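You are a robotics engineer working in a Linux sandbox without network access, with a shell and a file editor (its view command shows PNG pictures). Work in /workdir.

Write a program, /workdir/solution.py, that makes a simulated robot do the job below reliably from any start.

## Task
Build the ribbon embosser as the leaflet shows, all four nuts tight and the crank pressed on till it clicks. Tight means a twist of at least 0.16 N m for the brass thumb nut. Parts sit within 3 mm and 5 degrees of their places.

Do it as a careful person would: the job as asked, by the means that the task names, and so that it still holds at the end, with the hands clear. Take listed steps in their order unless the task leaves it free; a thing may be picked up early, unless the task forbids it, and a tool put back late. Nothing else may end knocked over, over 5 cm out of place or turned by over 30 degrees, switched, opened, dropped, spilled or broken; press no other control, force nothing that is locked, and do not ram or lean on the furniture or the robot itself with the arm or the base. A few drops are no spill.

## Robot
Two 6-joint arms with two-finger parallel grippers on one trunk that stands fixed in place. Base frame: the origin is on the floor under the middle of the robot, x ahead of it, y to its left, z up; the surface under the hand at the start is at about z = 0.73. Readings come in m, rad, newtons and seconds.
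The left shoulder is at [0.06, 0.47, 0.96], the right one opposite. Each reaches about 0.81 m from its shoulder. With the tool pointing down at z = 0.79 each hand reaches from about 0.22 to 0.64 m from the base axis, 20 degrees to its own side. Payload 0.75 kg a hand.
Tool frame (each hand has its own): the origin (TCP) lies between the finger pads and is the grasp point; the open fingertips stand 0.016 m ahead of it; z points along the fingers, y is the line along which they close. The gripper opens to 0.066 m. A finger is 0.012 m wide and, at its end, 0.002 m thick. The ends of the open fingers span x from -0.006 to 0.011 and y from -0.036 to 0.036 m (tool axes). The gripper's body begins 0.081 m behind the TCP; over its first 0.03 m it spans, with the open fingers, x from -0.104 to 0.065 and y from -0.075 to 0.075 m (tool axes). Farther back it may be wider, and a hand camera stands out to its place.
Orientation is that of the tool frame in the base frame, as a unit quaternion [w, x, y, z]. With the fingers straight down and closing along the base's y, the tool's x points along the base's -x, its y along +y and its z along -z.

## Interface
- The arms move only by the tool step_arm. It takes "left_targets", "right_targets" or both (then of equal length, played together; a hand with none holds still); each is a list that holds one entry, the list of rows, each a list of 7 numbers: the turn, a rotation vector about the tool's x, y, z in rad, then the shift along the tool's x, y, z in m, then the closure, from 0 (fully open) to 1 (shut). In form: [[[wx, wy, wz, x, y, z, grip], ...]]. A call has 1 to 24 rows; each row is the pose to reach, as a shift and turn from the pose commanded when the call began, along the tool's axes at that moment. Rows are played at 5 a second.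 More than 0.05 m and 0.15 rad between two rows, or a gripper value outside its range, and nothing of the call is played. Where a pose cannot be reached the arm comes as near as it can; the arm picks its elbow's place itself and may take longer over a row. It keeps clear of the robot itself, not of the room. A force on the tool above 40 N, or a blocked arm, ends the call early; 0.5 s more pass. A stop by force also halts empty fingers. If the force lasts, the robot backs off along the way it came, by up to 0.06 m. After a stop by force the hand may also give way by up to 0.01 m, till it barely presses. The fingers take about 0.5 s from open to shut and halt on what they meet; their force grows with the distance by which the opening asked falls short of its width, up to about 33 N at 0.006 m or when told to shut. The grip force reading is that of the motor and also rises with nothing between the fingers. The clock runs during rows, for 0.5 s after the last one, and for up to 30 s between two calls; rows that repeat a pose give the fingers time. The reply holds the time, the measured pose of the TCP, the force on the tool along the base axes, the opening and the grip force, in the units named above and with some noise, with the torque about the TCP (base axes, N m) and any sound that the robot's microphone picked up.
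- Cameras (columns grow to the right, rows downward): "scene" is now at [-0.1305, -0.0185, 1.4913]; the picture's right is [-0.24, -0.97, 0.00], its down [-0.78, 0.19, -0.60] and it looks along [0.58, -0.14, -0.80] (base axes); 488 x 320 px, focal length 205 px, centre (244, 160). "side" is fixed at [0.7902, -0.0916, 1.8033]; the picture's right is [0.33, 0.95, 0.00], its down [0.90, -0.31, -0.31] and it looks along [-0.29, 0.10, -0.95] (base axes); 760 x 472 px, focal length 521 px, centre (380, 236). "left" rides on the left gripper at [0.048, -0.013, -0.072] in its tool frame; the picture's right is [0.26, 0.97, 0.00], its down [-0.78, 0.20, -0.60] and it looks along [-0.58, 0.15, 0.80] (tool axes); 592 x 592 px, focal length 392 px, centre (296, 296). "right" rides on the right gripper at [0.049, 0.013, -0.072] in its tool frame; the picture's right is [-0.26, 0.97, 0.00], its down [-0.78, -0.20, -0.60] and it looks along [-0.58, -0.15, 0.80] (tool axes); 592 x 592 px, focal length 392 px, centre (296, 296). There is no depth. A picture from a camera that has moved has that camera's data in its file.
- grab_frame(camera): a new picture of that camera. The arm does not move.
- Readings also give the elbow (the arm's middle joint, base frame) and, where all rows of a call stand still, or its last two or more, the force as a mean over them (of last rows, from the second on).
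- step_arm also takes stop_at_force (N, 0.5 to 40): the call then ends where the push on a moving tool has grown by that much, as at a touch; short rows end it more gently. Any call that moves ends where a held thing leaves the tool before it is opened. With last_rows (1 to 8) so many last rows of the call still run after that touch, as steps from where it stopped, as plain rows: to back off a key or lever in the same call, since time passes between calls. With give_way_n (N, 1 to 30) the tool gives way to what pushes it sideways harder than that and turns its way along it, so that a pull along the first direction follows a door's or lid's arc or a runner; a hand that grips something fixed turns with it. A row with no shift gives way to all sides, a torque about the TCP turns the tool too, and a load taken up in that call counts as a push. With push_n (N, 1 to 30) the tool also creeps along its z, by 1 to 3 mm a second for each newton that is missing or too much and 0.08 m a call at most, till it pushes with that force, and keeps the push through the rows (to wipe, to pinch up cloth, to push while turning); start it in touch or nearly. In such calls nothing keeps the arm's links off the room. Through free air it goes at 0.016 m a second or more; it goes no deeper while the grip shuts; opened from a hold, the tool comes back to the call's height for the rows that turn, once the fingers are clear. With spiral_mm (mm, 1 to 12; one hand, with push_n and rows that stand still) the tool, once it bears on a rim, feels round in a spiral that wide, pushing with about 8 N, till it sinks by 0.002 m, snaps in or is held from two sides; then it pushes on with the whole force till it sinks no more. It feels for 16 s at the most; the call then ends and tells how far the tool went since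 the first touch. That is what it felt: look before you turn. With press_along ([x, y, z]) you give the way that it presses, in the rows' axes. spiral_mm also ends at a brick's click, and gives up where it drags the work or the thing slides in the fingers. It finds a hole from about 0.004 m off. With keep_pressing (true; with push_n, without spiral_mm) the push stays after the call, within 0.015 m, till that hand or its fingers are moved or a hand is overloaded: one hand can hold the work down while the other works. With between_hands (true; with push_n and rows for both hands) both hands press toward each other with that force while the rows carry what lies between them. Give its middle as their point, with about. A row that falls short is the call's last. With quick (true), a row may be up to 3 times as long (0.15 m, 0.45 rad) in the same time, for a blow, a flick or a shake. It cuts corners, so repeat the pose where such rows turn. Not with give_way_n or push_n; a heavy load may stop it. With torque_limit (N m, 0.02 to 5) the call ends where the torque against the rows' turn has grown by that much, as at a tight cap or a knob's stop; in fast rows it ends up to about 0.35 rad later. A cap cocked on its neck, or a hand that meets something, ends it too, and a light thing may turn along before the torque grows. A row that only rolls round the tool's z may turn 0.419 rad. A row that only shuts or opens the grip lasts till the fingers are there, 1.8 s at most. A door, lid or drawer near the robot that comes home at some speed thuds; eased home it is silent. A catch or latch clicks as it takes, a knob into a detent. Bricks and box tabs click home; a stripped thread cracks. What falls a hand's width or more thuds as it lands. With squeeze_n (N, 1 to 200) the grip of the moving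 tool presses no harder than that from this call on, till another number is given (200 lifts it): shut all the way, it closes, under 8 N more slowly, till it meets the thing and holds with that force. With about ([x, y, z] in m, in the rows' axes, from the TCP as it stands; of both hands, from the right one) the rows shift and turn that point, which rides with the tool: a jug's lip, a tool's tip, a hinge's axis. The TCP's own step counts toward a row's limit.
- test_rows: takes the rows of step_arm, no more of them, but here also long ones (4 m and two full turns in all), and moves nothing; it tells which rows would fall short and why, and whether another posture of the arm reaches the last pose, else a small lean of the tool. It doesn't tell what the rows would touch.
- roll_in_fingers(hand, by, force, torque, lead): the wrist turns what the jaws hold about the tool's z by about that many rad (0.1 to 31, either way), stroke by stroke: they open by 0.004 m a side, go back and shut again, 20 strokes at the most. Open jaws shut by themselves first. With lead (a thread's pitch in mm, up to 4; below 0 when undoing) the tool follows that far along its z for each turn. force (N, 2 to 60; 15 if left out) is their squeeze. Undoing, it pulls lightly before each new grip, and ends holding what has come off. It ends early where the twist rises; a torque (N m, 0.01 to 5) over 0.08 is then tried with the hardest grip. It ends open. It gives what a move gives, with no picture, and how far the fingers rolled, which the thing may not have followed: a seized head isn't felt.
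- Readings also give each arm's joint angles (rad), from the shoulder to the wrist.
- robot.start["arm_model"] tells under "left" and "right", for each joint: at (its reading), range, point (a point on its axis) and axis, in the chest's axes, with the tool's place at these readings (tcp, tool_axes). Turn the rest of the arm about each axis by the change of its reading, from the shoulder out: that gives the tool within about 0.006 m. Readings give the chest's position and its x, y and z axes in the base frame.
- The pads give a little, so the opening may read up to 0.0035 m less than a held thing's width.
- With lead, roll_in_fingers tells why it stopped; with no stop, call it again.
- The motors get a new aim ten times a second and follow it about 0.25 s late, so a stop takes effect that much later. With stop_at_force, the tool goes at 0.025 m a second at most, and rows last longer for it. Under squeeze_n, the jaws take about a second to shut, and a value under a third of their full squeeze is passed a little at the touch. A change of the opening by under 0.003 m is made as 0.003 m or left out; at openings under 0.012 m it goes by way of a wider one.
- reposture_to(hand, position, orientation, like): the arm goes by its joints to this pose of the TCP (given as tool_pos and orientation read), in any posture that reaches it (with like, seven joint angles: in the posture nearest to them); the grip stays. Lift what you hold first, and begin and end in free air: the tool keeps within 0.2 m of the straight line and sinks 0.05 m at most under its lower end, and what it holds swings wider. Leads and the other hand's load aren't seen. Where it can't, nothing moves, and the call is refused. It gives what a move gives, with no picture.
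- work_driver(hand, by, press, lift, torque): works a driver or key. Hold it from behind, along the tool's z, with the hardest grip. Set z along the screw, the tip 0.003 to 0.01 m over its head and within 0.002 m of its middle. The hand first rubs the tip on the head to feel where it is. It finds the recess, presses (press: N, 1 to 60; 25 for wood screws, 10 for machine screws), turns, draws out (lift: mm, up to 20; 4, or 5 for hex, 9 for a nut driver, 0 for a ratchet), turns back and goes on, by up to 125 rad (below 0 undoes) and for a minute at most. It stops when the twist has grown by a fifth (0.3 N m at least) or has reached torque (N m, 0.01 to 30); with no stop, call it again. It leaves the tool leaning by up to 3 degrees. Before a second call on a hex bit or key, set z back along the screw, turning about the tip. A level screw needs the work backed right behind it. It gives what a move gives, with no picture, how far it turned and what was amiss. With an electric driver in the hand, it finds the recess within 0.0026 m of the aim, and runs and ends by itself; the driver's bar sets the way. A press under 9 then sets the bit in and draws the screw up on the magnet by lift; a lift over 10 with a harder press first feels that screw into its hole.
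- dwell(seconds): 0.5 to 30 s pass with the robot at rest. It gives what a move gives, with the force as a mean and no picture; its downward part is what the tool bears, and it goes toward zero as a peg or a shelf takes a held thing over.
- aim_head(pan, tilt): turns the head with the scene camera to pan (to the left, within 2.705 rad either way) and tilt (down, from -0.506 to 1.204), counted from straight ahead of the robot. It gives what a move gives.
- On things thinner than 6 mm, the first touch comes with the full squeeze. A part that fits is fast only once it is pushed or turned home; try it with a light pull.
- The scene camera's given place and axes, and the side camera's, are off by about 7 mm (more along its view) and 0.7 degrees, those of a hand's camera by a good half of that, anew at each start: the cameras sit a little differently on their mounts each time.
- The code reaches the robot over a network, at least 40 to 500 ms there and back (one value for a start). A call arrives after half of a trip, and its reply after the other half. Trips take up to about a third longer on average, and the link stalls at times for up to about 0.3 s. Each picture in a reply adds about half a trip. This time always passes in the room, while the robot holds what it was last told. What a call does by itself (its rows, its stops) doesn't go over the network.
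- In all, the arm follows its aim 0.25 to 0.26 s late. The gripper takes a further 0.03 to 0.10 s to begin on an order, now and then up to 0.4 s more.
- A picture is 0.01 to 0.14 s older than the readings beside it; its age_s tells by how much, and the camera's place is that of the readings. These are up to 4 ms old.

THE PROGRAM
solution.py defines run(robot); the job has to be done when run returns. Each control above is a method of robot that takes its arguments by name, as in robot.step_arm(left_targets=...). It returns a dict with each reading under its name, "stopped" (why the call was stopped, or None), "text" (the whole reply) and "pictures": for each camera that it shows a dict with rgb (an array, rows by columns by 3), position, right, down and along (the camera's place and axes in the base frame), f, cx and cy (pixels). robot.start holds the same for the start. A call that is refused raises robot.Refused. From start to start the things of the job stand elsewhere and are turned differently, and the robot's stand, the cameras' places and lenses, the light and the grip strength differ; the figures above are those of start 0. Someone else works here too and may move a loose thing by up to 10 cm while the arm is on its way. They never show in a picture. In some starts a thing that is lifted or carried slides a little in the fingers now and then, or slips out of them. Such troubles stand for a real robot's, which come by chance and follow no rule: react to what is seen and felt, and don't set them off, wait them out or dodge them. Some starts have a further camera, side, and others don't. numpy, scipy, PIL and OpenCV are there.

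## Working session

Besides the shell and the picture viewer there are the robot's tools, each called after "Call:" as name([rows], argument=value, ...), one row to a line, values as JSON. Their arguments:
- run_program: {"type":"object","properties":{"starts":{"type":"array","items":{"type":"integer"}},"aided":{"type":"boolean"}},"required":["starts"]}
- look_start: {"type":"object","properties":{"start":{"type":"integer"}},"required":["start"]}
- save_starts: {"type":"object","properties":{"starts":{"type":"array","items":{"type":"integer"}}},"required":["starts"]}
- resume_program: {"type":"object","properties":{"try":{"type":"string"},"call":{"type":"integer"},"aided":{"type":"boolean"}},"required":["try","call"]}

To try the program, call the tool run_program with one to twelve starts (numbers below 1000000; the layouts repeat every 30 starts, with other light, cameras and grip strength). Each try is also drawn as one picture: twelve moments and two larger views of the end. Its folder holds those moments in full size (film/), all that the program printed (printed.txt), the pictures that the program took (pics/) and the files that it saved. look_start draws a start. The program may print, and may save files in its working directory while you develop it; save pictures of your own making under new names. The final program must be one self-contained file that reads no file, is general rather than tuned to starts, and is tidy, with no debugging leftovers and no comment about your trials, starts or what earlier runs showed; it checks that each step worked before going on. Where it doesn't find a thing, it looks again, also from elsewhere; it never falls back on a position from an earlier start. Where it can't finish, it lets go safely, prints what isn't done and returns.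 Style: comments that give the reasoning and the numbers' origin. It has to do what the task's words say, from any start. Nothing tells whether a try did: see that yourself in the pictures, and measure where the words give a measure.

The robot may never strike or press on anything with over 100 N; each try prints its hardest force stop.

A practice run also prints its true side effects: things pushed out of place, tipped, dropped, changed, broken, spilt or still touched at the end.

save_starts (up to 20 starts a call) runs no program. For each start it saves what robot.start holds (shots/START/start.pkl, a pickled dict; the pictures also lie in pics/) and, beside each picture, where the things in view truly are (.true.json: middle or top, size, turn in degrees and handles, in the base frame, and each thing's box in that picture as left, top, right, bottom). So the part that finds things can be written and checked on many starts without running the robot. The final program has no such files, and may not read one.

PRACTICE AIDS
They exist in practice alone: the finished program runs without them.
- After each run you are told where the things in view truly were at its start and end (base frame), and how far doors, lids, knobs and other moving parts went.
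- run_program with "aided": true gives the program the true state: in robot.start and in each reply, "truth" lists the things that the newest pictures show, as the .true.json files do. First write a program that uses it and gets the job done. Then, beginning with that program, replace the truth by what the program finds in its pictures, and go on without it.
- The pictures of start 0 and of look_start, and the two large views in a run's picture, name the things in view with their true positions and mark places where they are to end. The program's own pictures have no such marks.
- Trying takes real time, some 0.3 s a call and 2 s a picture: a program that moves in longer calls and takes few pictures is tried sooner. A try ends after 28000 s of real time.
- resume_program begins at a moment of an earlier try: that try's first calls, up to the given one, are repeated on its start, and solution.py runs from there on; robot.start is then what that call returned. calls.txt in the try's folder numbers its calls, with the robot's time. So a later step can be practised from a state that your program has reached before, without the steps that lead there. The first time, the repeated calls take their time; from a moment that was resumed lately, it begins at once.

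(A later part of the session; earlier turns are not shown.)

```bash
cd /workdir && cat > dev/at.py <<'E'
# pictures of a clean run between two robot times
import sys,glob,cv2,numpy as np
run,lo,hi,out=sys.argv[1],float(sys.argv[2]),float(sys.argv[3]),sys.argv[4];S=int(sys.argv[5]) if len(sys.argv)>5 else 300
calls=[l.split() for l in open('runs/%s/calls.txt'%run)];g=[c for c in calls if c[3]=='grab_frame']
fs=sorted((f for f in glob.glob('runs/%s/pics/*.png'%run) if not f.split('/')[-1].startswith('000')),key=lambda f:int(f.split('/')[-1].split('_')[0]))
print(len(g),len(fs));t=[]
sel=[(c,f) for c,f in zip(g,fs) if lo<=float(c[1])<=hi]
if len(sel)>20: sel=[sel[int(k)] for k in np.linspace(0,len(sel)-1,20)]
for c,f in sel:
    im=cv2.resize((255*(cv2.imread(f)/255)**.75).astype('uint8'),(S,S),interpolation=cv2.INTER_AREA);cv2.putText(im,c[1]+' '+f.split('/')[-1][:-4],(3,14),0,.5,(0,0,255),2);t.append(im)
n=1500//S
while len(t)%n:t.append(t[0]*0)
cv2.imwrite(out,np.vstack([np.hstack(t[i:i+n]) for i in range(0,len(t),n)]))
E
python3 dev/at.py 045_start424 2322 2470 /tmp/a.png; python3 dev/at.py 045_start436 2026 2110 /tmp/b.png; awk '$2>2320 && $2<2400' runs/045_start424/calls.txt | tr '\n' ';'
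```

```text
325 325
334 334
1066 2320.7 s step_arm;1067 2321.0 s grab_frame;1068 2327.9 s step_arm;1069 2333.9 s step_arm;1070 2336.1 s step_arm;1071 2336.3 s grab_frame;1072 2338.3 s step_arm;1073 2338.7 s grab_frame;1074 2340.1 s step_arm;1075 2341.9 s step_arm;1076 2342.8 s step_arm;1077 2344.3 s step_arm;1078 2346.5 s step_arm;1079 2346.7 s grab_frame;1080 2352.8 s step_arm;1081 2353.0 s grab_frame;1082 2359.5 s step_arm;1083 2361.5 s step_arm;1084 2361.7 s grab_frame;1085 2362.1 s grab_frame;1086 2364.1 s step_arm;1087 2364.3 s grab_frame;1088 2366.0 s step_arm;1089 2367.6 s step_arm;1090 2368.5 s step_arm;1091 2369.6 s step_arm;1092 2369.9 s grab_frame;1093 2372.6 s step_arm;1094 2373.7 s step_arm;1095 2376.2 s step_arm;1096 2377.3 s step_arm;1097 2379.3 s step_arm;1098 2380.3 s reposture_to;1099 2385.9 s step_arm;1100 2387.0 s step_arm;1101 2392.6 s step_arm;1102 2396.0 s step_arm;1103 2397.8 s step_arm;
```

View /tmp/a.png

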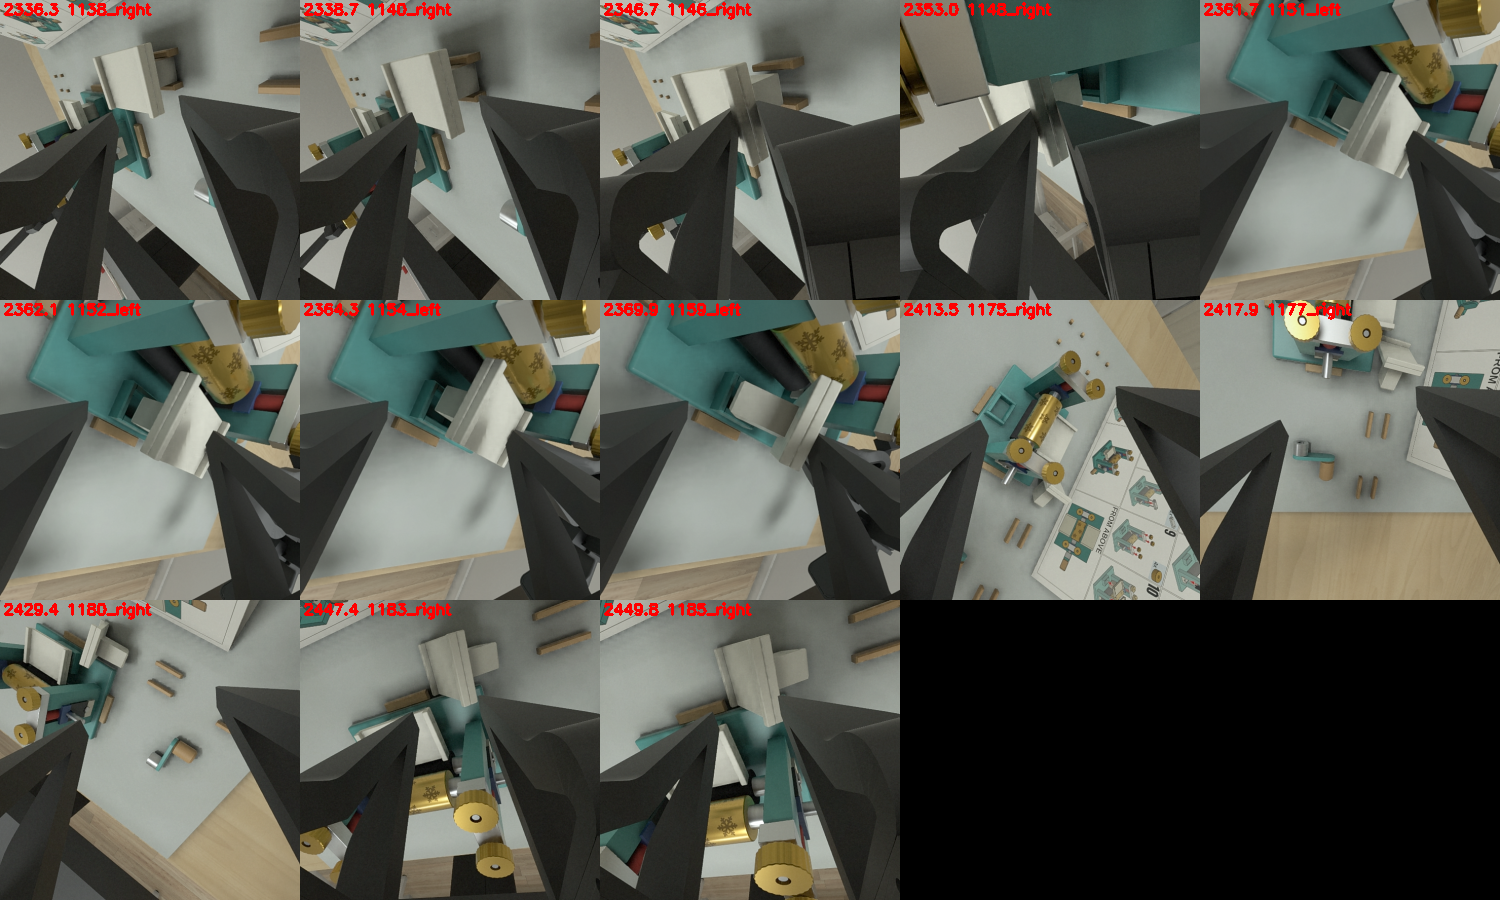

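View /tmp/b.png

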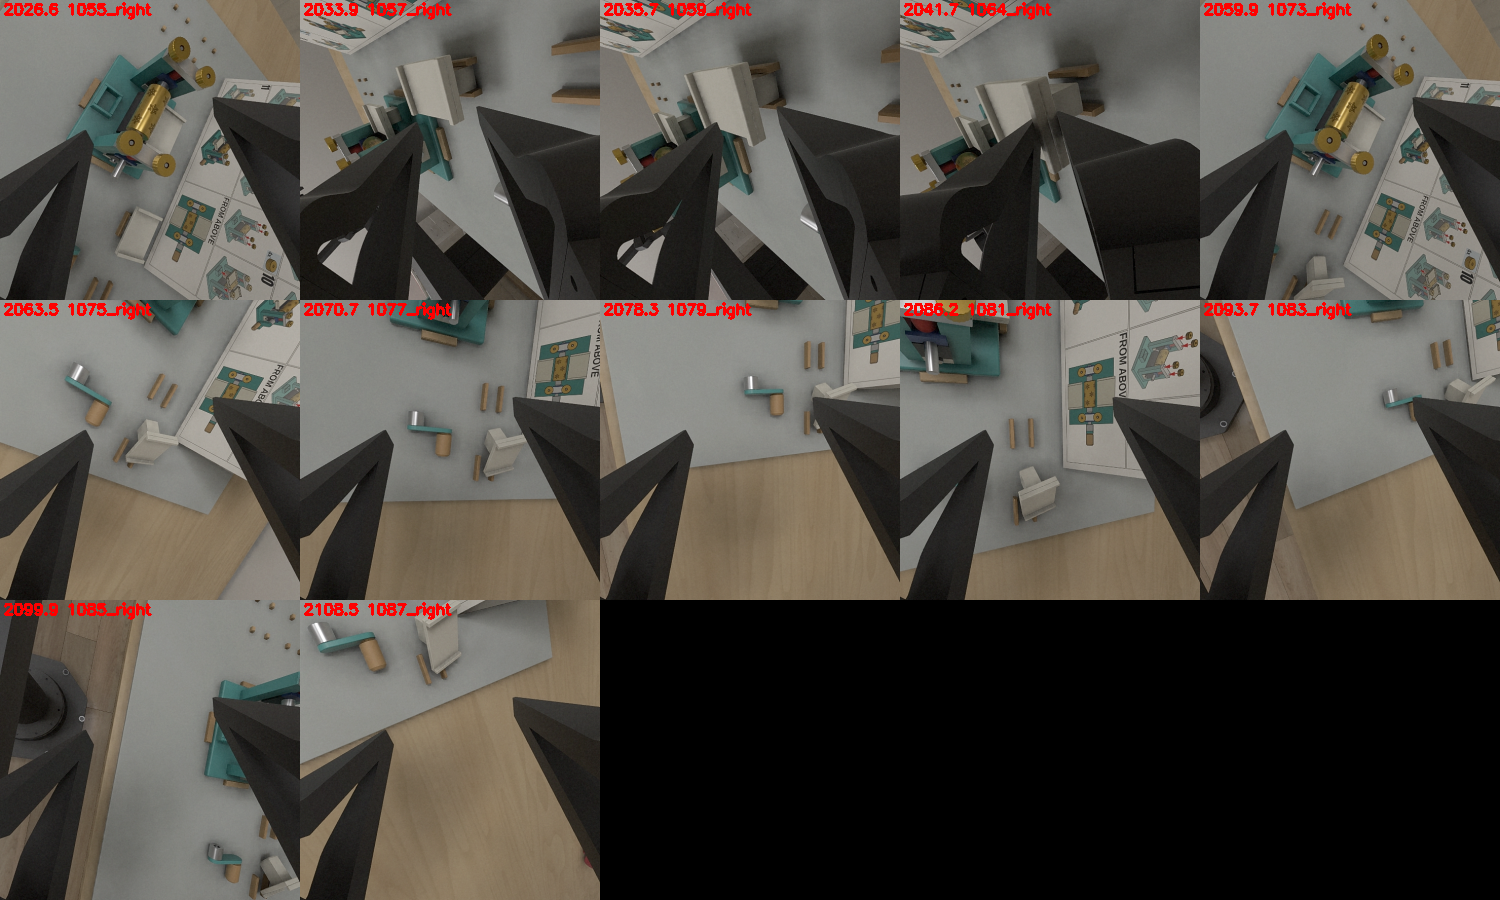

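```bash
cd /workdir; cmp solution.py /tmp/solution_045.py && echo same; wc -l solution.py src/*; nproc
```

```text
same
  2459 solution.py
    96 src/a_base.py
   146 src/b_solid.py
   216 src/c_view.py
    63 src/d_hand.py
   185 src/e_kit.py
   222 src/f_arm.py
    78 src/g_room.py
   242 src/h_bench.py
   156 src/i_plan.py
   295 src/j_survey.py
   178 src/k_handling.py
   259 src/l_seats.py
   115 src/m_nuts.py
    90 src/n_crank.py
   118 src/z_run.py
  4918 total
2
```

```bash
cd /workdir; cat src/k_handling.py src/z_run.py
```

```text
# ---------------------------------------------------------------- taking and leaving parts

class Handler(Surveyor):
    def refit(self, view, thing, shift, angle):
        """Corrects the pose of a lying thing from a close picture."""
        prior = lying_prior(self.frame, thing.kind, thing.pose, shift, angle)
        fit = find(view, thing.kind.solid, thing.pose, prior, self.neighbours(thing))
        if fit.score < 0.27:
            raise Trouble("the %s is no longer where it was" % thing.kind.name)
        thing.pose = fit.pose

    def check_hold(self, arm, view, doubts=(((1.5, 0.4, 1.5), 0.4), ((3, 0.6, 3), (2, 8, 1.5))), others=()):
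        """Corrects the held part's pose in the hand. False if too little of it is in sight for that.

        It may have slid, or swung round the closing line: doubts gives the mm and degrees to expect
        in each case. A swing is hard to see from some sides, so it is believed only if it fits clearly better.
        """
        thing, in_hand = arm.held
        solid, tips = Solid.joined([(thing.kind.solid, pose(-TIP) @ in_hand)]), arm.pose @ pose(TIP)
        thing.pose = arm.pose @ in_hand
        fits = [find(view, solid, tips, spread(np.eye(4), np.array(shift) * MM, np.array(angle) * DEG),
                     [*self.neighbours(thing), *others]) for shift, angle in doubts]
        fit = fits[1] if fits[1].score > 1.15 * fits[0].score else fits[0]
        in_sight = fit.count >= 40
        if (in_sight and fit.score < 0.27) or arm.width < EMPTY:
            raise Trouble("the %s isn't seen in the fingers" % thing.kind.name)
        if in_sight:
            thing.pose = fit.pose @ pose(-TIP) @ in_hand
            arm.held = thing, inv(arm.pose) @ thing.pose
        return in_sight

    def grasp(self, arm, thing, number, symmetry):
        kind = thing.kind
        grip, width = kind.grips[number, symmetry], kind.widths[number]
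        thing.setbacks[number] += 0.3
        self.park(self.other(arm))
        arm.opening = widest_opening(self.relief([thing]), thing.pose @ grip, width)
        self.travel(arm, arm.joints(thing.pose @ grip @ pose(-APPROACH * Z)))
        for back, shift, angle in ((25 * MM, 4 * MM, 6 * DEG), (10 * MM, 1.5 * MM, 2 * DEG)):
            self.refit(arm.look(), thing, shift, angle)
            arm.follow((arm.line(thing.pose @ grip @ pose(-back * Z)), SLOW))
        arm.reach(thing.pose @ grip)
        # Shutting centres the part between the fingers and turns it parallel to them.
        off = to_twist(inv(arm.pose) @ thing.pose @ grip) * [1, 1, 0, 1, 0, 1]
        arm.held, arm.taken_at = (thing, from_twist(off) @ inv(grip)), arm.pose
        arm.grip(0)
        if not max(width - 5 * MM, EMPTY) < arm.width < width + 2.5 * MM:
            raise Trouble("the fingers didn't shut on the %s as they should" % kind.name)

    def lift(self, arm):
        thing = arm.held[0]
        arm.follow((arm.line(pose(lift_off(thing.kind, thing.pose, way=thing.way_out).way) @ arm.pose), GENTLE * 1.5), free=False)
        if thing.way_out is not None:
            arm.taken_at, thing.way_out = None, None
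        self.check_hold(arm, arm.look())

    def swing_in(self, arm):
        """Moves a grasped roller that is too far out to be lifted into the nearer cradle, which is empty by then.

        The shoulder holds still: the elbow takes the roller over the pegs, and the hand swings round the roller's axis.
        """
        thing, in_hand = arm.held
        start, path = arm.pose @ in_hand, []
        end = thing.kind.nearest(self.frame @ NEAR_CRADLE, start)
        for share, height in ((0, 8), *((share, 17) for share in np.linspace(0, 1, 9)), (1, 7), (1, -2.5)):
            q = arm.joints(pose(height * MM * Z) @ between(start, end, share) @ spins(1, np.arange(-50, 50, 0.1) * DEG) @ inv(in_hand))
            path.append(q[np.argmin(np.abs(q[:, 1] - arm.q[1]) + 0.02 * q[:, 2] + np.isinf(strain(q)))])
        path = np.array(path)
        if np.abs(path[:, 1] - arm.q[1]).max() > 0.01 or not self.relief().clear(arm.tool(path[:-1]), self.sweep(arm), 0).all():
            raise Trouble("the %s can't be drawn nearer" % thing.kind.name)
        path[:, 1], arm.push[1] = arm.q[1], 0
        arm.follow((path, GENTLE * 2), free=False)
        self.let_go(arm)
        thing.pose, thing.setbacks = end, 0 * thing.setbacks

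    def bring(self, arm, T, step=GENTLE * 1.5, free=True):
        """Moves the held part straight to a pose. Returns what is still missing to there."""
        arm.follow((arm.line(T @ inv(arm.held[1])), step), free=free)
        return T[:3, 3] - (arm.pose @ arm.held[1])[:3, 3]

    def sidestep(self, arm):
        """How far the open hand had best move along its x before it draws back, lest a finger hook under a nut."""
        obstacles = cKDTree(np.concatenate([apply(T, solid.points) for solid, T in [(FRAME, self.frame)] + self.placed()]))
        steps, points = np.array([0, -3, 3, -6, 6]) * MM, finger_points(arm.width)
        paths = approach(arm.pose @ np.array([pose(step * X) for step in steps]))[:, :4]
        room = np.minimum(obstacles.query(apply(paths, points), distance_upper_bound=6 * MM)[0], 6 * MM)
        lack = np.maximum(np.where(points[:, 2] < 0, 6 * MM, 2.5 * MM) - room, 0)
        return steps[np.argmin(lack.max(-1).mean(1) + 0.15 * np.abs(steps))]

    def withdraw(self, arm):
        step = self.sidestep(arm)
        if step:
            arm.follow((arm.line(arm.pose @ pose(step * X)), GENTLE), free=False)
        arm.draw_back()

    def let_go(self, arm):
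        thing, in_hand = arm.held
        thing.pose = arm.pose @ in_hand
        arm.grip(widest_opening(self.relief(), arm.pose, arm.width + 1 * MM))
        arm.held = None
        self.withdraw(arm)

    def set_down(self, arm, T):
        thing = arm.held[0]
        self.check_hold(arm, arm.look())
        self.bring(arm, pose(5 * MM * Z) @ T)
        self.bring(arm, pose(-2 * MM * Z) @ T, GENTLE, free=False)
        self.let_go(arm)
        thing.pose, thing.setbacks = T, 0 * thing.setbacks

    def put_back(self, arm):
        """Returns what the hand holds to where it was taken, a place that is sure to suit the grip."""
        thing = arm.held[0]
        if arm.taken_at is None:        # it came out of its seat
            relief = self.relief()
            station, T = destination(arm, relief, stopovers(self.frame, relief, thing), arm.width)
            if station is None:
                raise Trouble("there is no place to put the %s down" % thing.kind.name)
            arm.taken_at = T @ inv(arm.held[1])
        if apart(arm.pose, arm.taken_at)[0] > 30 * MM:
            self.travel(arm, arm.joints(pose(lift_off(thing.kind, thing.pose).way) @ arm.taken_at))
        arm.follow((arm.line(arm.taken_at), GENTLE), free=False)
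        self.let_go(arm)

    def choose(self, kind, goals):
        """The loose part of a kind that is easiest to bring to one of the goals, and the first move for it."""
        plans = []
        for detours in (False, True):
            for thing in [t for t in self.loose(kind) if t.way_out is not None] or self.loose(kind):
                # One that leans on the mat's edge sits askew in the fingers, so it is laid flat first.
                relief, direct = self.relief([thing]), not at_edge(self.frame, kind, thing.pose)
                stops = stopovers(self.frame, relief, thing) if detours else ()
                cost, move = plan(self.arms, relief, thing, goals, stops, direct)
                if move is not None:
                    plans.append((cost, thing, *move))
            if plans and min(p[0] for p in plans) < STOPOVER_COST + 0.5:
                break
        if not plans:
            raise Trouble("no %s is to be had" % kind.name)
        return min(plans, key=lambda p: p[0])[1:]

    def fetch(self, kind, goals):
        """Brings a part before one of the goals: (the arm that holds it, that goal, its pose there)."""
        for _ in range(5):
            thing, arm, number, symmetry, station = self.choose(kind, goals)
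            self.busy_with = thing
            self.grasp(arm, thing, number, symmetry)
            if thing.way_out is None and arm.overload(thing.middle, kind.weight):
                self.swing_in(arm)
                continue
            self.lift(arm)
            station, T = destination(arm, self.relief(), goals if station in goals else [station], kind.widths[number])
            if station is None:
                raise Trouble("the %s sits too far askew in the fingers" % kind.name)
            self.travel(arm, arm.joints(pose(station.way) @ T @ inv(arm.held[1])))
            if station in goals:
                return arm, station, T
            self.set_down(arm, T)
        raise Trouble("the %s gets no nearer to its seat" % kind.name)

    def empty_hands(self):
        """After a mishap: puts back what is held, and gets both hands out of the way."""
        for arm in self.arms:
            if arm.held:
                arm.grip(0)
            if arm.held and arm.width < EMPTY:
                arm.held[0].pose, arm.held = arm.pose @ arm.held[1], None
            elif arm.held:
                self.put_back(arm)
            elif arm.opening == 0 and arm.width > EMPTY:        # shut on a part that is in the frame
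                arm.grip(min(arm.width + GAPS[1], FULL_OPENING))
                self.withdraw(arm)
            elif arm.adrift and self.sidestep(arm):             # caught on something
                self.withdraw(arm)
        for arm in self.arms:
            self.park(arm)


# ---------------------------------------------------------------- the job

ATTEMPTS = 7


class Builder(Cranker):
    def nearer_arm(self, seat):
        return self.arms[int(seat.pose[1, 3] <= 0)]

    def report(self, seat, news):
        print("%4.0f s, %s: %s" % (max(arm.reply["clock"] for arm in self.arms), seat.name, news))

    def put_in(self, seat, attempt):
        """Fetches a part and lets go of it in its seat. Returns the arm that sees it best, and how high it may have stuck."""
        goals = seat.stations(self.frame)
        for goal in goals:              # so that a plan that has failed isn't followed over and over
            goal.cost += 0.2 * attempt * self.dice.random()
        arm, station, T = self.fetch(seat.kind, goals)
        home = pose(-station.drop * seat.axis) @ inv(self.frame) @ T
        self.arms[1].clicked = False
        try:
            if seat.kind is SPRING:
                self.start_on_peg(arm, seat, home, station.drop)
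            elif seat.kind is TRAY:
                self.plant(arm, seat, home, station.drop)
            else:
                self.insert(arm, seat, home, station.drop)
            if seat.kind is CRANK:
                self.wind_down(arm)
        except Trouble:
            if arm.width > EMPTY:       # back out, the way it came
                now, axis = arm.pose @ arm.held[1], self.frame[:3, :3] @ seat.axis
                self.bring(arm, pose((station.way - (now - T)[:3, 3]) @ axis * axis) @ now, free=False)
            raise
        self.let_go(arm)
        return self.other(arm) if seat.kind is TRAY else arm, station.drop + 8 * MM

    def finish(self, seat, arm, highest):
        """Does what is left to do for a part that is in its seat, and makes sure that it is home."""
        thing = self.busy_with
        if seat.kind is NUT:
            self.screw_down(thing, seat)
            return
        if seat.kind is CRANK:
            arm = self.arms[1]
            self.press_on(arm, thing, seat)
        if seat.kind is SPRING:
            arm = self.tamp(thing, seat)
        T = self.inspect(arm, thing, seat, highest)
        for _ in range(3):
            if seat.kind in (TRAY, SPRING) and T is not None and not seat.takes(T):
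                thing.pose = self.frame @ T
                arm = self.rock(thing, seat) if seat.kind is TRAY else self.tamp(thing, seat, firmly=True)
                T = self.inspect(arm, thing, seat, highest)
        if T is None or not seat.takes(T):
            raise Trouble("the %s isn't seen home" % seat.name)
        thing.seat = seat.pose

    def recover(self, seat):
        """After a mishap: empties the hands and finds the part again. True if it can be finished where it is."""
        self.empty_hands()
        arm, thing, near = self.nearer_arm(seat), self.busy_with, None
        self.follow_mat(arm)
        if thing is None and sum(t.kind is seat.kind for t in self.things) < seat.kind.count:
            thing = self.busy_with = Thing(seat.kind, self.frame @ seat.pose)       # it may have stayed behind in the seat
            self.things.append(thing)
        if thing is not None:
            thing.seat, thing.way_out, thing.votes, near = None, None, 0, thing.middle
            if np.linalg.norm((near - apply(self.frame, seat.pose[:3, 3]))[:2]) < 40 * MM:
                T = self.inspect(arm, thing, seat, seat.depth)
                if T is not None:
                    thing.pose = self.frame @ T
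                    if seat.takes(T) or seat.kind in (SPRING, NUT, TRAY, CRANK):
                        return True
                    thing.way_out = (seat.depth + HOVER - (T - seat.pose)[:3, 3] @ seat.axis) * seat.axis
                    return False
            if thing.middle[2] > self.frame[2, 3] + thing.kind.radius:
                self.things.remove(thing)       # it has fallen
        self.busy_with = None
        self.survey(near)
        return False

    def fill(self, seat):
        """Fits one part, and starts over from what it then sees whenever something goes wrong."""
        for attempt in range(ATTEMPTS):
            try:
                if attempt and self.recover(seat):
                    self.finish(seat, self.nearer_arm(seat), seat.depth / 2)
                else:
                    if self.frame_in_doubt:
                        self.follow_mat(min(self.arms, key=self.is_parked))
                    self.finish(seat, *self.put_in(seat, attempt))
                self.busy_with = None
                self.report(seat, "done")
                return
            except (Trouble, self.robot.Refused) as trouble:
                self.report(seat, trouble)
        raise Trouble("the %s can't be fitted" % seat.name)


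def run(robot):
    builder, left = Builder(robot), list(SEATS)
    try:
        builder.get_ready()
        builder.survey()
        while left:
            builder.fill(left[0])
            del left[0]
    except Exception as trouble:        # whatever it is, the hands must still let go
        print("Stopped, for %s. Not done: %s." % (trouble, ", ".join(seat.name for seat in left)))
    for _ in range(0 if builder.frame is None else 3):      # without the frame, nothing has been touched
        with contextlib.suppress(Trouble, robot.Refused):
            builder.empty_hands()
            break
    if not left:
        print("The embosser is built.")
```

```bash
cd /workdir; cat src/j_survey.py
```

```text
# ---------------------------------------------------------------- finding the loose parts

# Places to look at, in the frame's coordinates: the mat and a hand's width beside it, less frame and leaflet.
CELLS = np.array([(x, y, 0) for x in range(MAT[0], 200, 20) for y in range(MAT[2] - 100, MAT[3] + 101, 20)
                  if (abs(x) > 75 or abs(y) > 90) and (x < 145 or abs(y) > 215)]) * MM

# A part that lies half on the 9 mm mat tips by up to 30 degrees, round the mat's edge or round an edge of
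# its own that runs at a slant to it: (tilt, slant) in degrees.
LEANS = ((0, 0), (15, 0), (27, 0), (25, -40), (25, 40))


def well_seen(view, cameras, points, blocked):
    """Which points cameras like this view's see steeply, from near, and well inside the unblocked picture."""
    margin = cv2.distanceTransform(np.pad(1 - blocked[1:-1, 1:-1], 1).astype(np.uint8), cv2.DIST_L2, 3)
    rays = points - cameras[:, None, :3, 3]
    p, distance = rays @ cameras[:, :3, :3], np.linalg.norm(rays, axis=-1)
    return ((sample(margin, view.project(p)) * p[..., 2] / view.f > 22 * MM) & (distance < 0.38)
            & (-rays[..., 2] > np.sin(48 * DEG) * distance))


def ground(points):
    """The height of the mat or the table under points; all in the frame's coordinates."""
    x, y = points[..., 0] / MM, points[..., 1] / MM
    return np.where((x > MAT[0] - 5) & (y > MAT[2]) & (y < MAT[3]), MAT_TOP, TABLE_TOP) * MM


def at_edge(frame, kind, T):
    """Whether a part there may lean on a side edge of the mat."""
    return -4 * MM < abs(apply(inv(frame) @ T, kind.middle)[1]) - MAT[3] * MM < kind.radius + 4 * MM


def same_place(kind, T, other):
    return np.linalg.norm(apply(T, kind.middle) - apply(other, kind.middle)) < max(14 * MM, 0.5 * kind.radius)


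def lying_prior(frame, kind, T, shift, angle):
    """How far a lying part may be from a pose: it keeps its tilt unless it leans on the mat's edge."""
    edge = at_edge(frame, kind, T)
    return spread(T, np.array([1, 1, 1 if edge else 0.5]) * shift, np.array([1 if edge else 0.08, 0.7 if edge else 0.08, 1]) * angle,
                  frame[:3, :3])


def paints(view, frame):
    """Masks of the kit's colours.

    They are told by the logarithms of a pixel's colour over the mat's, which light and colour cast
    leave alone. In red over green and green over blue the table reads (0.17, 0.24), brass
    (0.25, 0.8), blue (-0.25, -0.45) and red (1, 0); black is at least 0.65 darker than the mat.
    """
    logs = np.log(cv2.blur(view.rgb, (3, 3)) + 4)
    uv = view.pixel(apply(frame, CELLS[np.abs(CELLS[:, 1]) < (MAT[3] - 15) * MM]))
    uv = uv[sample(view.free, uv) > 0.99]
    logs -= np.median(sample(logs, uv), 0) if len(uv) > 8 else np.median(logs[view.free > 0], 0)
    light, red, yellow = logs[..., 1], logs[..., 0] - logs[..., 1], logs[..., 1] - logs[..., 2]
    grey = (np.abs(red) < 0.11) & (np.abs(yellow) < 0.15)
    return {"pale": grey & (light > -0.7), "black": grey & (light < -0.62), "red": red > 0.6,
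            "blue": (yellow < -0.22) & (red < -0.1), "brass": (yellow > 0.55) & (red < 0.5),
            "teal": (red < -0.3) & (yellow > -0.15)}


class Search:
    """Finds the loose parts in a picture: those with a telling colour first, then the pale ones."""

    def __init__(self, view, frame, fixed, known):
        self.view, self.frame, self.fixed, self.found = view, frame, fixed, []
        self.paints, self.open = paints(view, frame), view.free > 0
        for solid, T in fixed:
            self.rule_out(solid, T)
        self.in_sight = self.open.astype(np.float32)
        for thing in known:         # what is plainly still there needn't be searched for
            if self.sight(thing.kind, thing.pose) > 0.9 and not at_edge(frame, thing.kind, thing.pose):
                fit = self.fitted(thing.kind, thing.pose)
                if fit.merit > 2.2:
                    self.accept([fit])
        v, u = np.indices(view.free.shape, np.float32)
        places = apply(inv(frame), view.on_level(np.stack([u, v], -1), frame[2, 3]))[..., :2] / MM
        x, y = places[..., 0], np.abs(places[..., 1])
        self.area = (x > MAT[0] - 12) & (x < 230) & (y < MAT[3] + 130) & ((x < 143) | (y > 218))
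        for paint, kinds in (("red", [SPRING]), ("blue", [BLUE]), ("teal", [CRANK]), ("brass", [BRASS, NUT]), ("black", [PLAIN, BLACK])):
            self.explain(self.paints[paint], kinds)
        # A pale part shows by edges that no colour accounts for, or by being grey beside the mat.
        pale = cv2.erode(self.paints["pale"].astype(np.uint8), np.ones((7, 7))) > 0
        slope = np.linalg.norm(np.r_["-1", view.dx, view.dy], axis=2)
        sharp = slope - cv2.morphologyEx(slope, cv2.MORPH_OPEN, np.ones((7, 7)))        # unlike a shadow's rim
        edges = (sharp > 3.5 * view.grain) & (np.abs(y - MAT[3]) > 7)
        self.explain(pale & (edges | (y > MAT[3] + 7)), [TRAY, BAR, WHITE], gaps=11)
        view.edge_maps.clear()

    def rule_out(self, solid, T):
        self.open &= cv2.dilate(self.view.cover(solid, T), np.ones((7, 7))) == 0

    def accept(self, fits):
        """Takes the first of the fits for true, and those of the same part that are nearly as good for its rivals."""
        best = fits[0]
        best.rivals = [fit.pose for fit in fits[:4] if fit.kind is best.kind and fit.score > 0.75 * best.score
                       and same_place(best.kind, fit.pose, best.pose)]
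        self.found.append(best)
        self.rule_out(best.kind.solid, best.pose)

    def sight(self, kind, T):
        """The share of a part there that is in the picture and not behind the fingers or the frame."""
        return sample(self.in_sight, self.view.pixel(apply(T, kind.points))).mean()

    def explain(self, signs, kinds, gaps=5):
        """Fits parts of these kinds to the patches of a mask, the densest first, till none is left."""
        signs = signs & self.area
        for _ in range(14):
            patches = cv2.morphologyEx((signs & self.open).astype(np.uint8), cv2.MORPH_CLOSE, np.ones((gaps, gaps)))
            seed = cv2.minMaxLoc(cv2.blur(patches.astype(np.float32), (31, 31)) * patches)[3]
            scale = self.view.f * MM / apply(inv(self.view.camera), self.view.on_level(seed, self.frame[2, 3]))[2]
            labels = cv2.connectedComponents(patches & cv2.circle(np.zeros_like(patches), seed, int(abs(60 * scale)), 1, -1))[1]
            patch = (labels == labels[seed[::-1]]) & (labels > 0)
            area = patch.sum() / scale ** 2         # in square mm
            if area < 50:
                return
            centre = np.argwhere(patch).mean(0)[::-1]
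            fits = sorted((fit for kind in kinds if area > min(0.25 * kind.least_area, 250)
                           for fit in self.candidates(kind, patch, centre, scale)), key=lambda fit: -fit.merit)
            before = (patch & self.open).sum()
            if fits and fits[0].merit > 0.3:
                self.accept(fits)
            if (patch & self.open).sum() > 0.95 * before:
                signs &= ~patch

    def laid(self, kind, axes, pixel, tilted):
        """The pose of a part so turned, in the frame's axes, that rests with its middle at a pixel."""
        T, height = self.frame @ pose(axes=axes), kind.radius / 2
        for _ in range(3):
            T[:3, 3] = self.view.on_level(pixel, self.frame[2, 3] + height) - T[:3, :3] @ kind.middle
            points = apply(inv(self.frame) @ T, np.r_[kind.middle[None], kind.solid.corners, kind.solid.points[::3]])
            height += ((ground(points) if tilted else ground(points[0])) - points[:, 2]).max()
        return T

    def candidates(self, kind, patch, centre, scale):
        """Fits from the best few of all ways to lie, each shifted over the patch."""
        view, maps = self.view, self.view.edge_map(4)
        grow = 2 * int(scale * (28 if kind is TRAY else 20 if kind is CRANK else 9)) + 1       # how far its middle may be from a patch
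        spots = np.argwhere(cv2.dilate(patch.astype(np.uint8), np.ones((grow, grow)))[::3, ::3])[:, ::-1] * 3
        place = apply(inv(self.frame), view.on_level(centre, self.frame[2, 3]))
        leans = LEANS if abs(abs(place[1]) - (MAT[3] + 12) * MM) < 35 * MM and kind.radius < 40 * MM else LEANS[:1]
        steps = int(np.ceil(kind.radius / MM * scale * 30 * DEG / 7))       # seven pixels apart at the rim
        ways = []
        for (tilt, slant), axes in itertools.product(leans, kind.lyings):
            lean = turn(-np.sign(place[1]) * tilt * DEG * apply(turn(slant * DEG * Z), X))[:3, :3]
            T = self.laid(kind, lean @ axes, centre, tilt)
            points, tangents = view.edges(kind.solid, T, pitch=max(3, kind.radius / (8 * MM)))
            if len(points) < 15:
                continue
            best = 0.0, None, None
            for yaw in ((np.arange(steps) + 0.5) / steps - 0.5) * 30 * DEG:
                turned_axes = lean @ turn(yaw * Z)[:3, :3] @ axes
                U = pose(apply(T, kind.middle), self.frame[:3, :3] @ turned_axes) @ pose(-kind.middle)
                uv = view.pixel(apply(U, points))
                way = view.pixel(apply(U, points + tangents * 0.1 * MM)) - uv
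                direction = np.round(np.arctan2(way[:, 0], -way[:, 1]) * 8 / np.pi).astype(np.int32) % 8
                u, v = (np.clip((uv[:, k] - centre[k]).round().astype(np.int32) + spots[:, k, None].astype(np.int32), 0, size - 1)
                        for k, size in ((0, maps.shape[2]), (1, maps.shape[1])))
                merit = maps.take((direction * maps.shape[1] + v) * maps.shape[2] + u).sum(1) / (len(points) + 15)
                if merit.max() > best[0]:
                    best = merit.max(), turned_axes, spots[merit.argmax()]
            if best[0]:
                ways.append((*best, tilt))
        for _, axes, spot, tilt in sorted(ways, key=lambda way: -way[0])[:3 + 2 * len(leans)]:
            yield self.fitted(kind, self.laid(kind, axes, spot.astype(float), tilt))

    def fitted(self, kind, T):
        """A fit with its merit, which is positive if enough edges agree that are its own, and the colour too."""
        view = self.view
        fit = Fit([view], kind.solid, T, lying_prior(self.frame, kind, T, 3 * MM, 6 * DEG), self.fixed, reach=5, pitch=2.5, worth=60)
        covered = (view.cover(kind.solid, fit.pose) > 0) & (self.in_sight > 0)
        rim = cv2.erode(covered.astype(np.uint8), np.ones((3, 3))) != covered
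        colour = (covered & ~rim & self.paints[kind.paint] & self.open).sum() / max(1, (covered & ~rim).sum())
        own = (rim & self.open).sum() / max(1, rim.sum())
        fit.kind, fit.sight = kind, self.sight(kind, fit.pose)
        x, y, _ = apply(inv(self.frame) @ fit.pose, kind.middle) / MM
        agreement = (fit.score + fit.weakest) / 2 * min(1, colour / kind.painted) * min(1, own / 0.92)
        fit.merit = (agreement - (0.36 if kind.paint == "pale" else 0.26)) * np.sqrt(fit.count) * (fit.sight > 0.4 and (x < 150 or abs(y) > 208))
        return fit


class Surveyor(Bench):
    def overlook(self, arm, need):
        """Takes the picture that shows most of the cells in need of a look, and lessens their need.

        Returns None where little is to be gained.
        """
        cells, view = apply(self.frame, CELLS), arm.last_view
        swivel, lean, roll, height = self.dice.uniform([-1, 0, -2.5, 0.17], [1, 0.7, 2.5, 0.23], (2500, 4)).T
        places = cells[self.dice.choice(len(cells), len(roll), p=need / need.sum())] + np.outer(height, Z)
        tools = spins(2, arm.bearing(places) + swivel) @ spins(1, -lean) @ DOWN @ spins(2, roll)
        tools[:, :3, 3] = places - np.c_[((tools @ arm.mount)[:, :2, 2] * height[:, None]), np.zeros(len(roll))]
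        q = arm.joints(tools)
        good = (strain(q) < 0.7) & self.relief().clear(tools, finger_points(FULL_OPENING)[::4], 2)
        if not good.any():
            return None
        q, cameras = q[good], tools[good] @ arm.mount
        gain = well_seen(view, cameras, cells, view.cover(fingers(FULL_OPENING), view.hand[1])) @ need
        best = np.argmax(gain * (1 - 0.03 * np.abs(q - arm.q).sum(1)))
        if gain[best] < 12:
            return None
        arm.opening = FULL_OPENING
        self.travel(arm, q[best])
        view = arm.look()
        need[well_seen(view, view.camera[None], cells, np.maximum(1 - view.free, view.cover(FRAME, self.frame)))[0]] *= 0.1
        return view

    def loose(self, kind=None):
        return [t for t in self.things if t.seat is None and kind in (None, t.kind)
                and not any(arm.held and arm.held[0] is t for arm in self.arms)]

    def follow_mat(self, arm, view=None):
        """The mat slides under a hard push, with all that is on it; the frame shows how far it has."""
        view = view or self.look_at(arm, apply(self.frame, 0.08 * Z), 0.27, 60 * DEG)
        prior = spread(self.frame, np.array([6, 6, 0.3]) * MM, np.array([0.05, 0.05, 1.5]) * DEG)
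        fit = find(view, FRAME, self.frame, prior, self.in_the_way(arm), worth=200)
        self.frame_in_doubt = fit.score < 0.36 or fit.count < 120
        distance, angle = apart(self.frame, fit.pose)
        if not self.frame_in_doubt and distance + 0.07 * angle > 2 * MM:        # more than the calibration's error
            for thing in self.loose():
                if ground(apply(inv(self.frame), thing.middle)) > TABLE_TOP * MM:
                    thing.pose = fit.pose @ inv(self.frame) @ thing.pose
            self.frame = fit.pose

    def take_in(self, view):
        """Lets a picture vote on which parts lie where."""
        fixed = [(FRAME, self.frame)] + self.built()
        search, confirmed = Search(view, self.frame, fixed, self.loose()), []
        for fit in search.found:
            same = [t for t in self.loose(fit.kind) if same_place(fit.kind, t.pose, fit.pose)]
            confirmed += same
            if fit.sight > 0.75:
                thing = same[0] if same else Thing(fit.kind, fit.pose)
                if not same:
                    self.things.append(thing)
                    confirmed.append(thing)
                if fit.merit > max((merit for merit, _ in thing.guesses), default=0):
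                    thing.pose = fit.pose
                thing.votes += fit.merit
                thing.guesses += [(fit.merit * 0.8 ** k, T) for k, T in enumerate(fit.rivals)]
        for thing in self.loose():
            sight = search.sight(thing.kind, thing.pose) * (np.linalg.norm(thing.middle - view.camera[:3, 3]) < 0.4)
            if sight > 0.7:
                thing.views.append(view.cut_out(apply(thing.pose, thing.kind.points)))
            if sight > 0.95 and thing not in confirmed:
                thing.votes -= 1.5

    def neighbours(self, thing, frame=None):
        """What may hide a part of this thing; shifted along with the frame if that is seen elsewhere."""
        near = [(solid, T) for solid, T in self.placed([thing]) + [(FRAME, self.frame)]
                if np.linalg.norm(apply(T, solid.corners).mean(0) - thing.middle) < 0.14]
        return near if frame is None else [(solid, frame @ inv(self.frame) @ T) for solid, T in near]

    def take_stock(self):
        """Keeps as many of each kind as the kit has, and gives each the pose that suits all its pictures best."""
        for kind in KINDS:
            wanted = kind.count - sum(t.kind is kind for t in self.things) + len(self.loose(kind))
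            ranked = sorted(self.loose(kind), key=lambda t: -t.votes)
            self.things = [t for t in self.things if t not in ranked or (t in ranked[:wanted] and t.votes > 1)]
        for thing in self.loose():
            if thing.guesses and thing.views:
                kind, guesses = thing.kind, []
                for _, T in sorted(thing.guesses, key=lambda guess: -guess[0]):
                    if all(apart(kind.nearest(T, U), U)[1] > 9 * DEG for U in guesses):
                        guesses.append(T)
                fits = [Fit(thing.views[-5:], kind.solid, T, lying_prior(self.frame, kind, T, 4 * MM, 10 * DEG),
                            self.neighbours(thing), reach=7, worth=60) for T in guesses[:6]]
                thing.pose = max(fits, key=lambda fit: fit.score).pose

    def survey(self, near=None):
        """Looks round a place, or else over the whole bench, until every part of the kit is accounted for."""
        for thing in self.loose():
            thing.votes = min(thing.votes, 3)
        for attempt in range(3):
            wanted = np.ones(len(CELLS), bool)
            if near is not None and attempt == 0:
                wanted = np.linalg.norm((apply(self.frame, CELLS) - near)[:, :2], axis=1) < 0.13
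            for arm in sorted(self.arms, key=self.is_parked):
                need = np.where(wanted & (CELLS[:, 1] * arm.sign > -0.01), 1, 1e-6)
                for _ in range(7):
                    view = self.overlook(arm, need)
                    if view is None:
                        break
                    self.take_in(view)
                # How a part leans on the mat's edge shows only when it is seen from a second side.
                for thing in self.loose():
                    if thing.guesses and thing.votes > 1 and at_edge(self.frame, thing.kind, thing.pose) and thing.middle[1] * arm.sign > 0:
                        with contextlib.suppress(Trouble):
                            self.take_in(self.look_at(arm, thing.middle, 0.17, 45 * DEG, self.dice.uniform(-0.5, 0.5)))
            self.take_stock()
            if len(self.things) == sum(kind.count for kind in KINDS):
                break
        for thing in self.things:
            thing.views, thing.guesses = [], []
```

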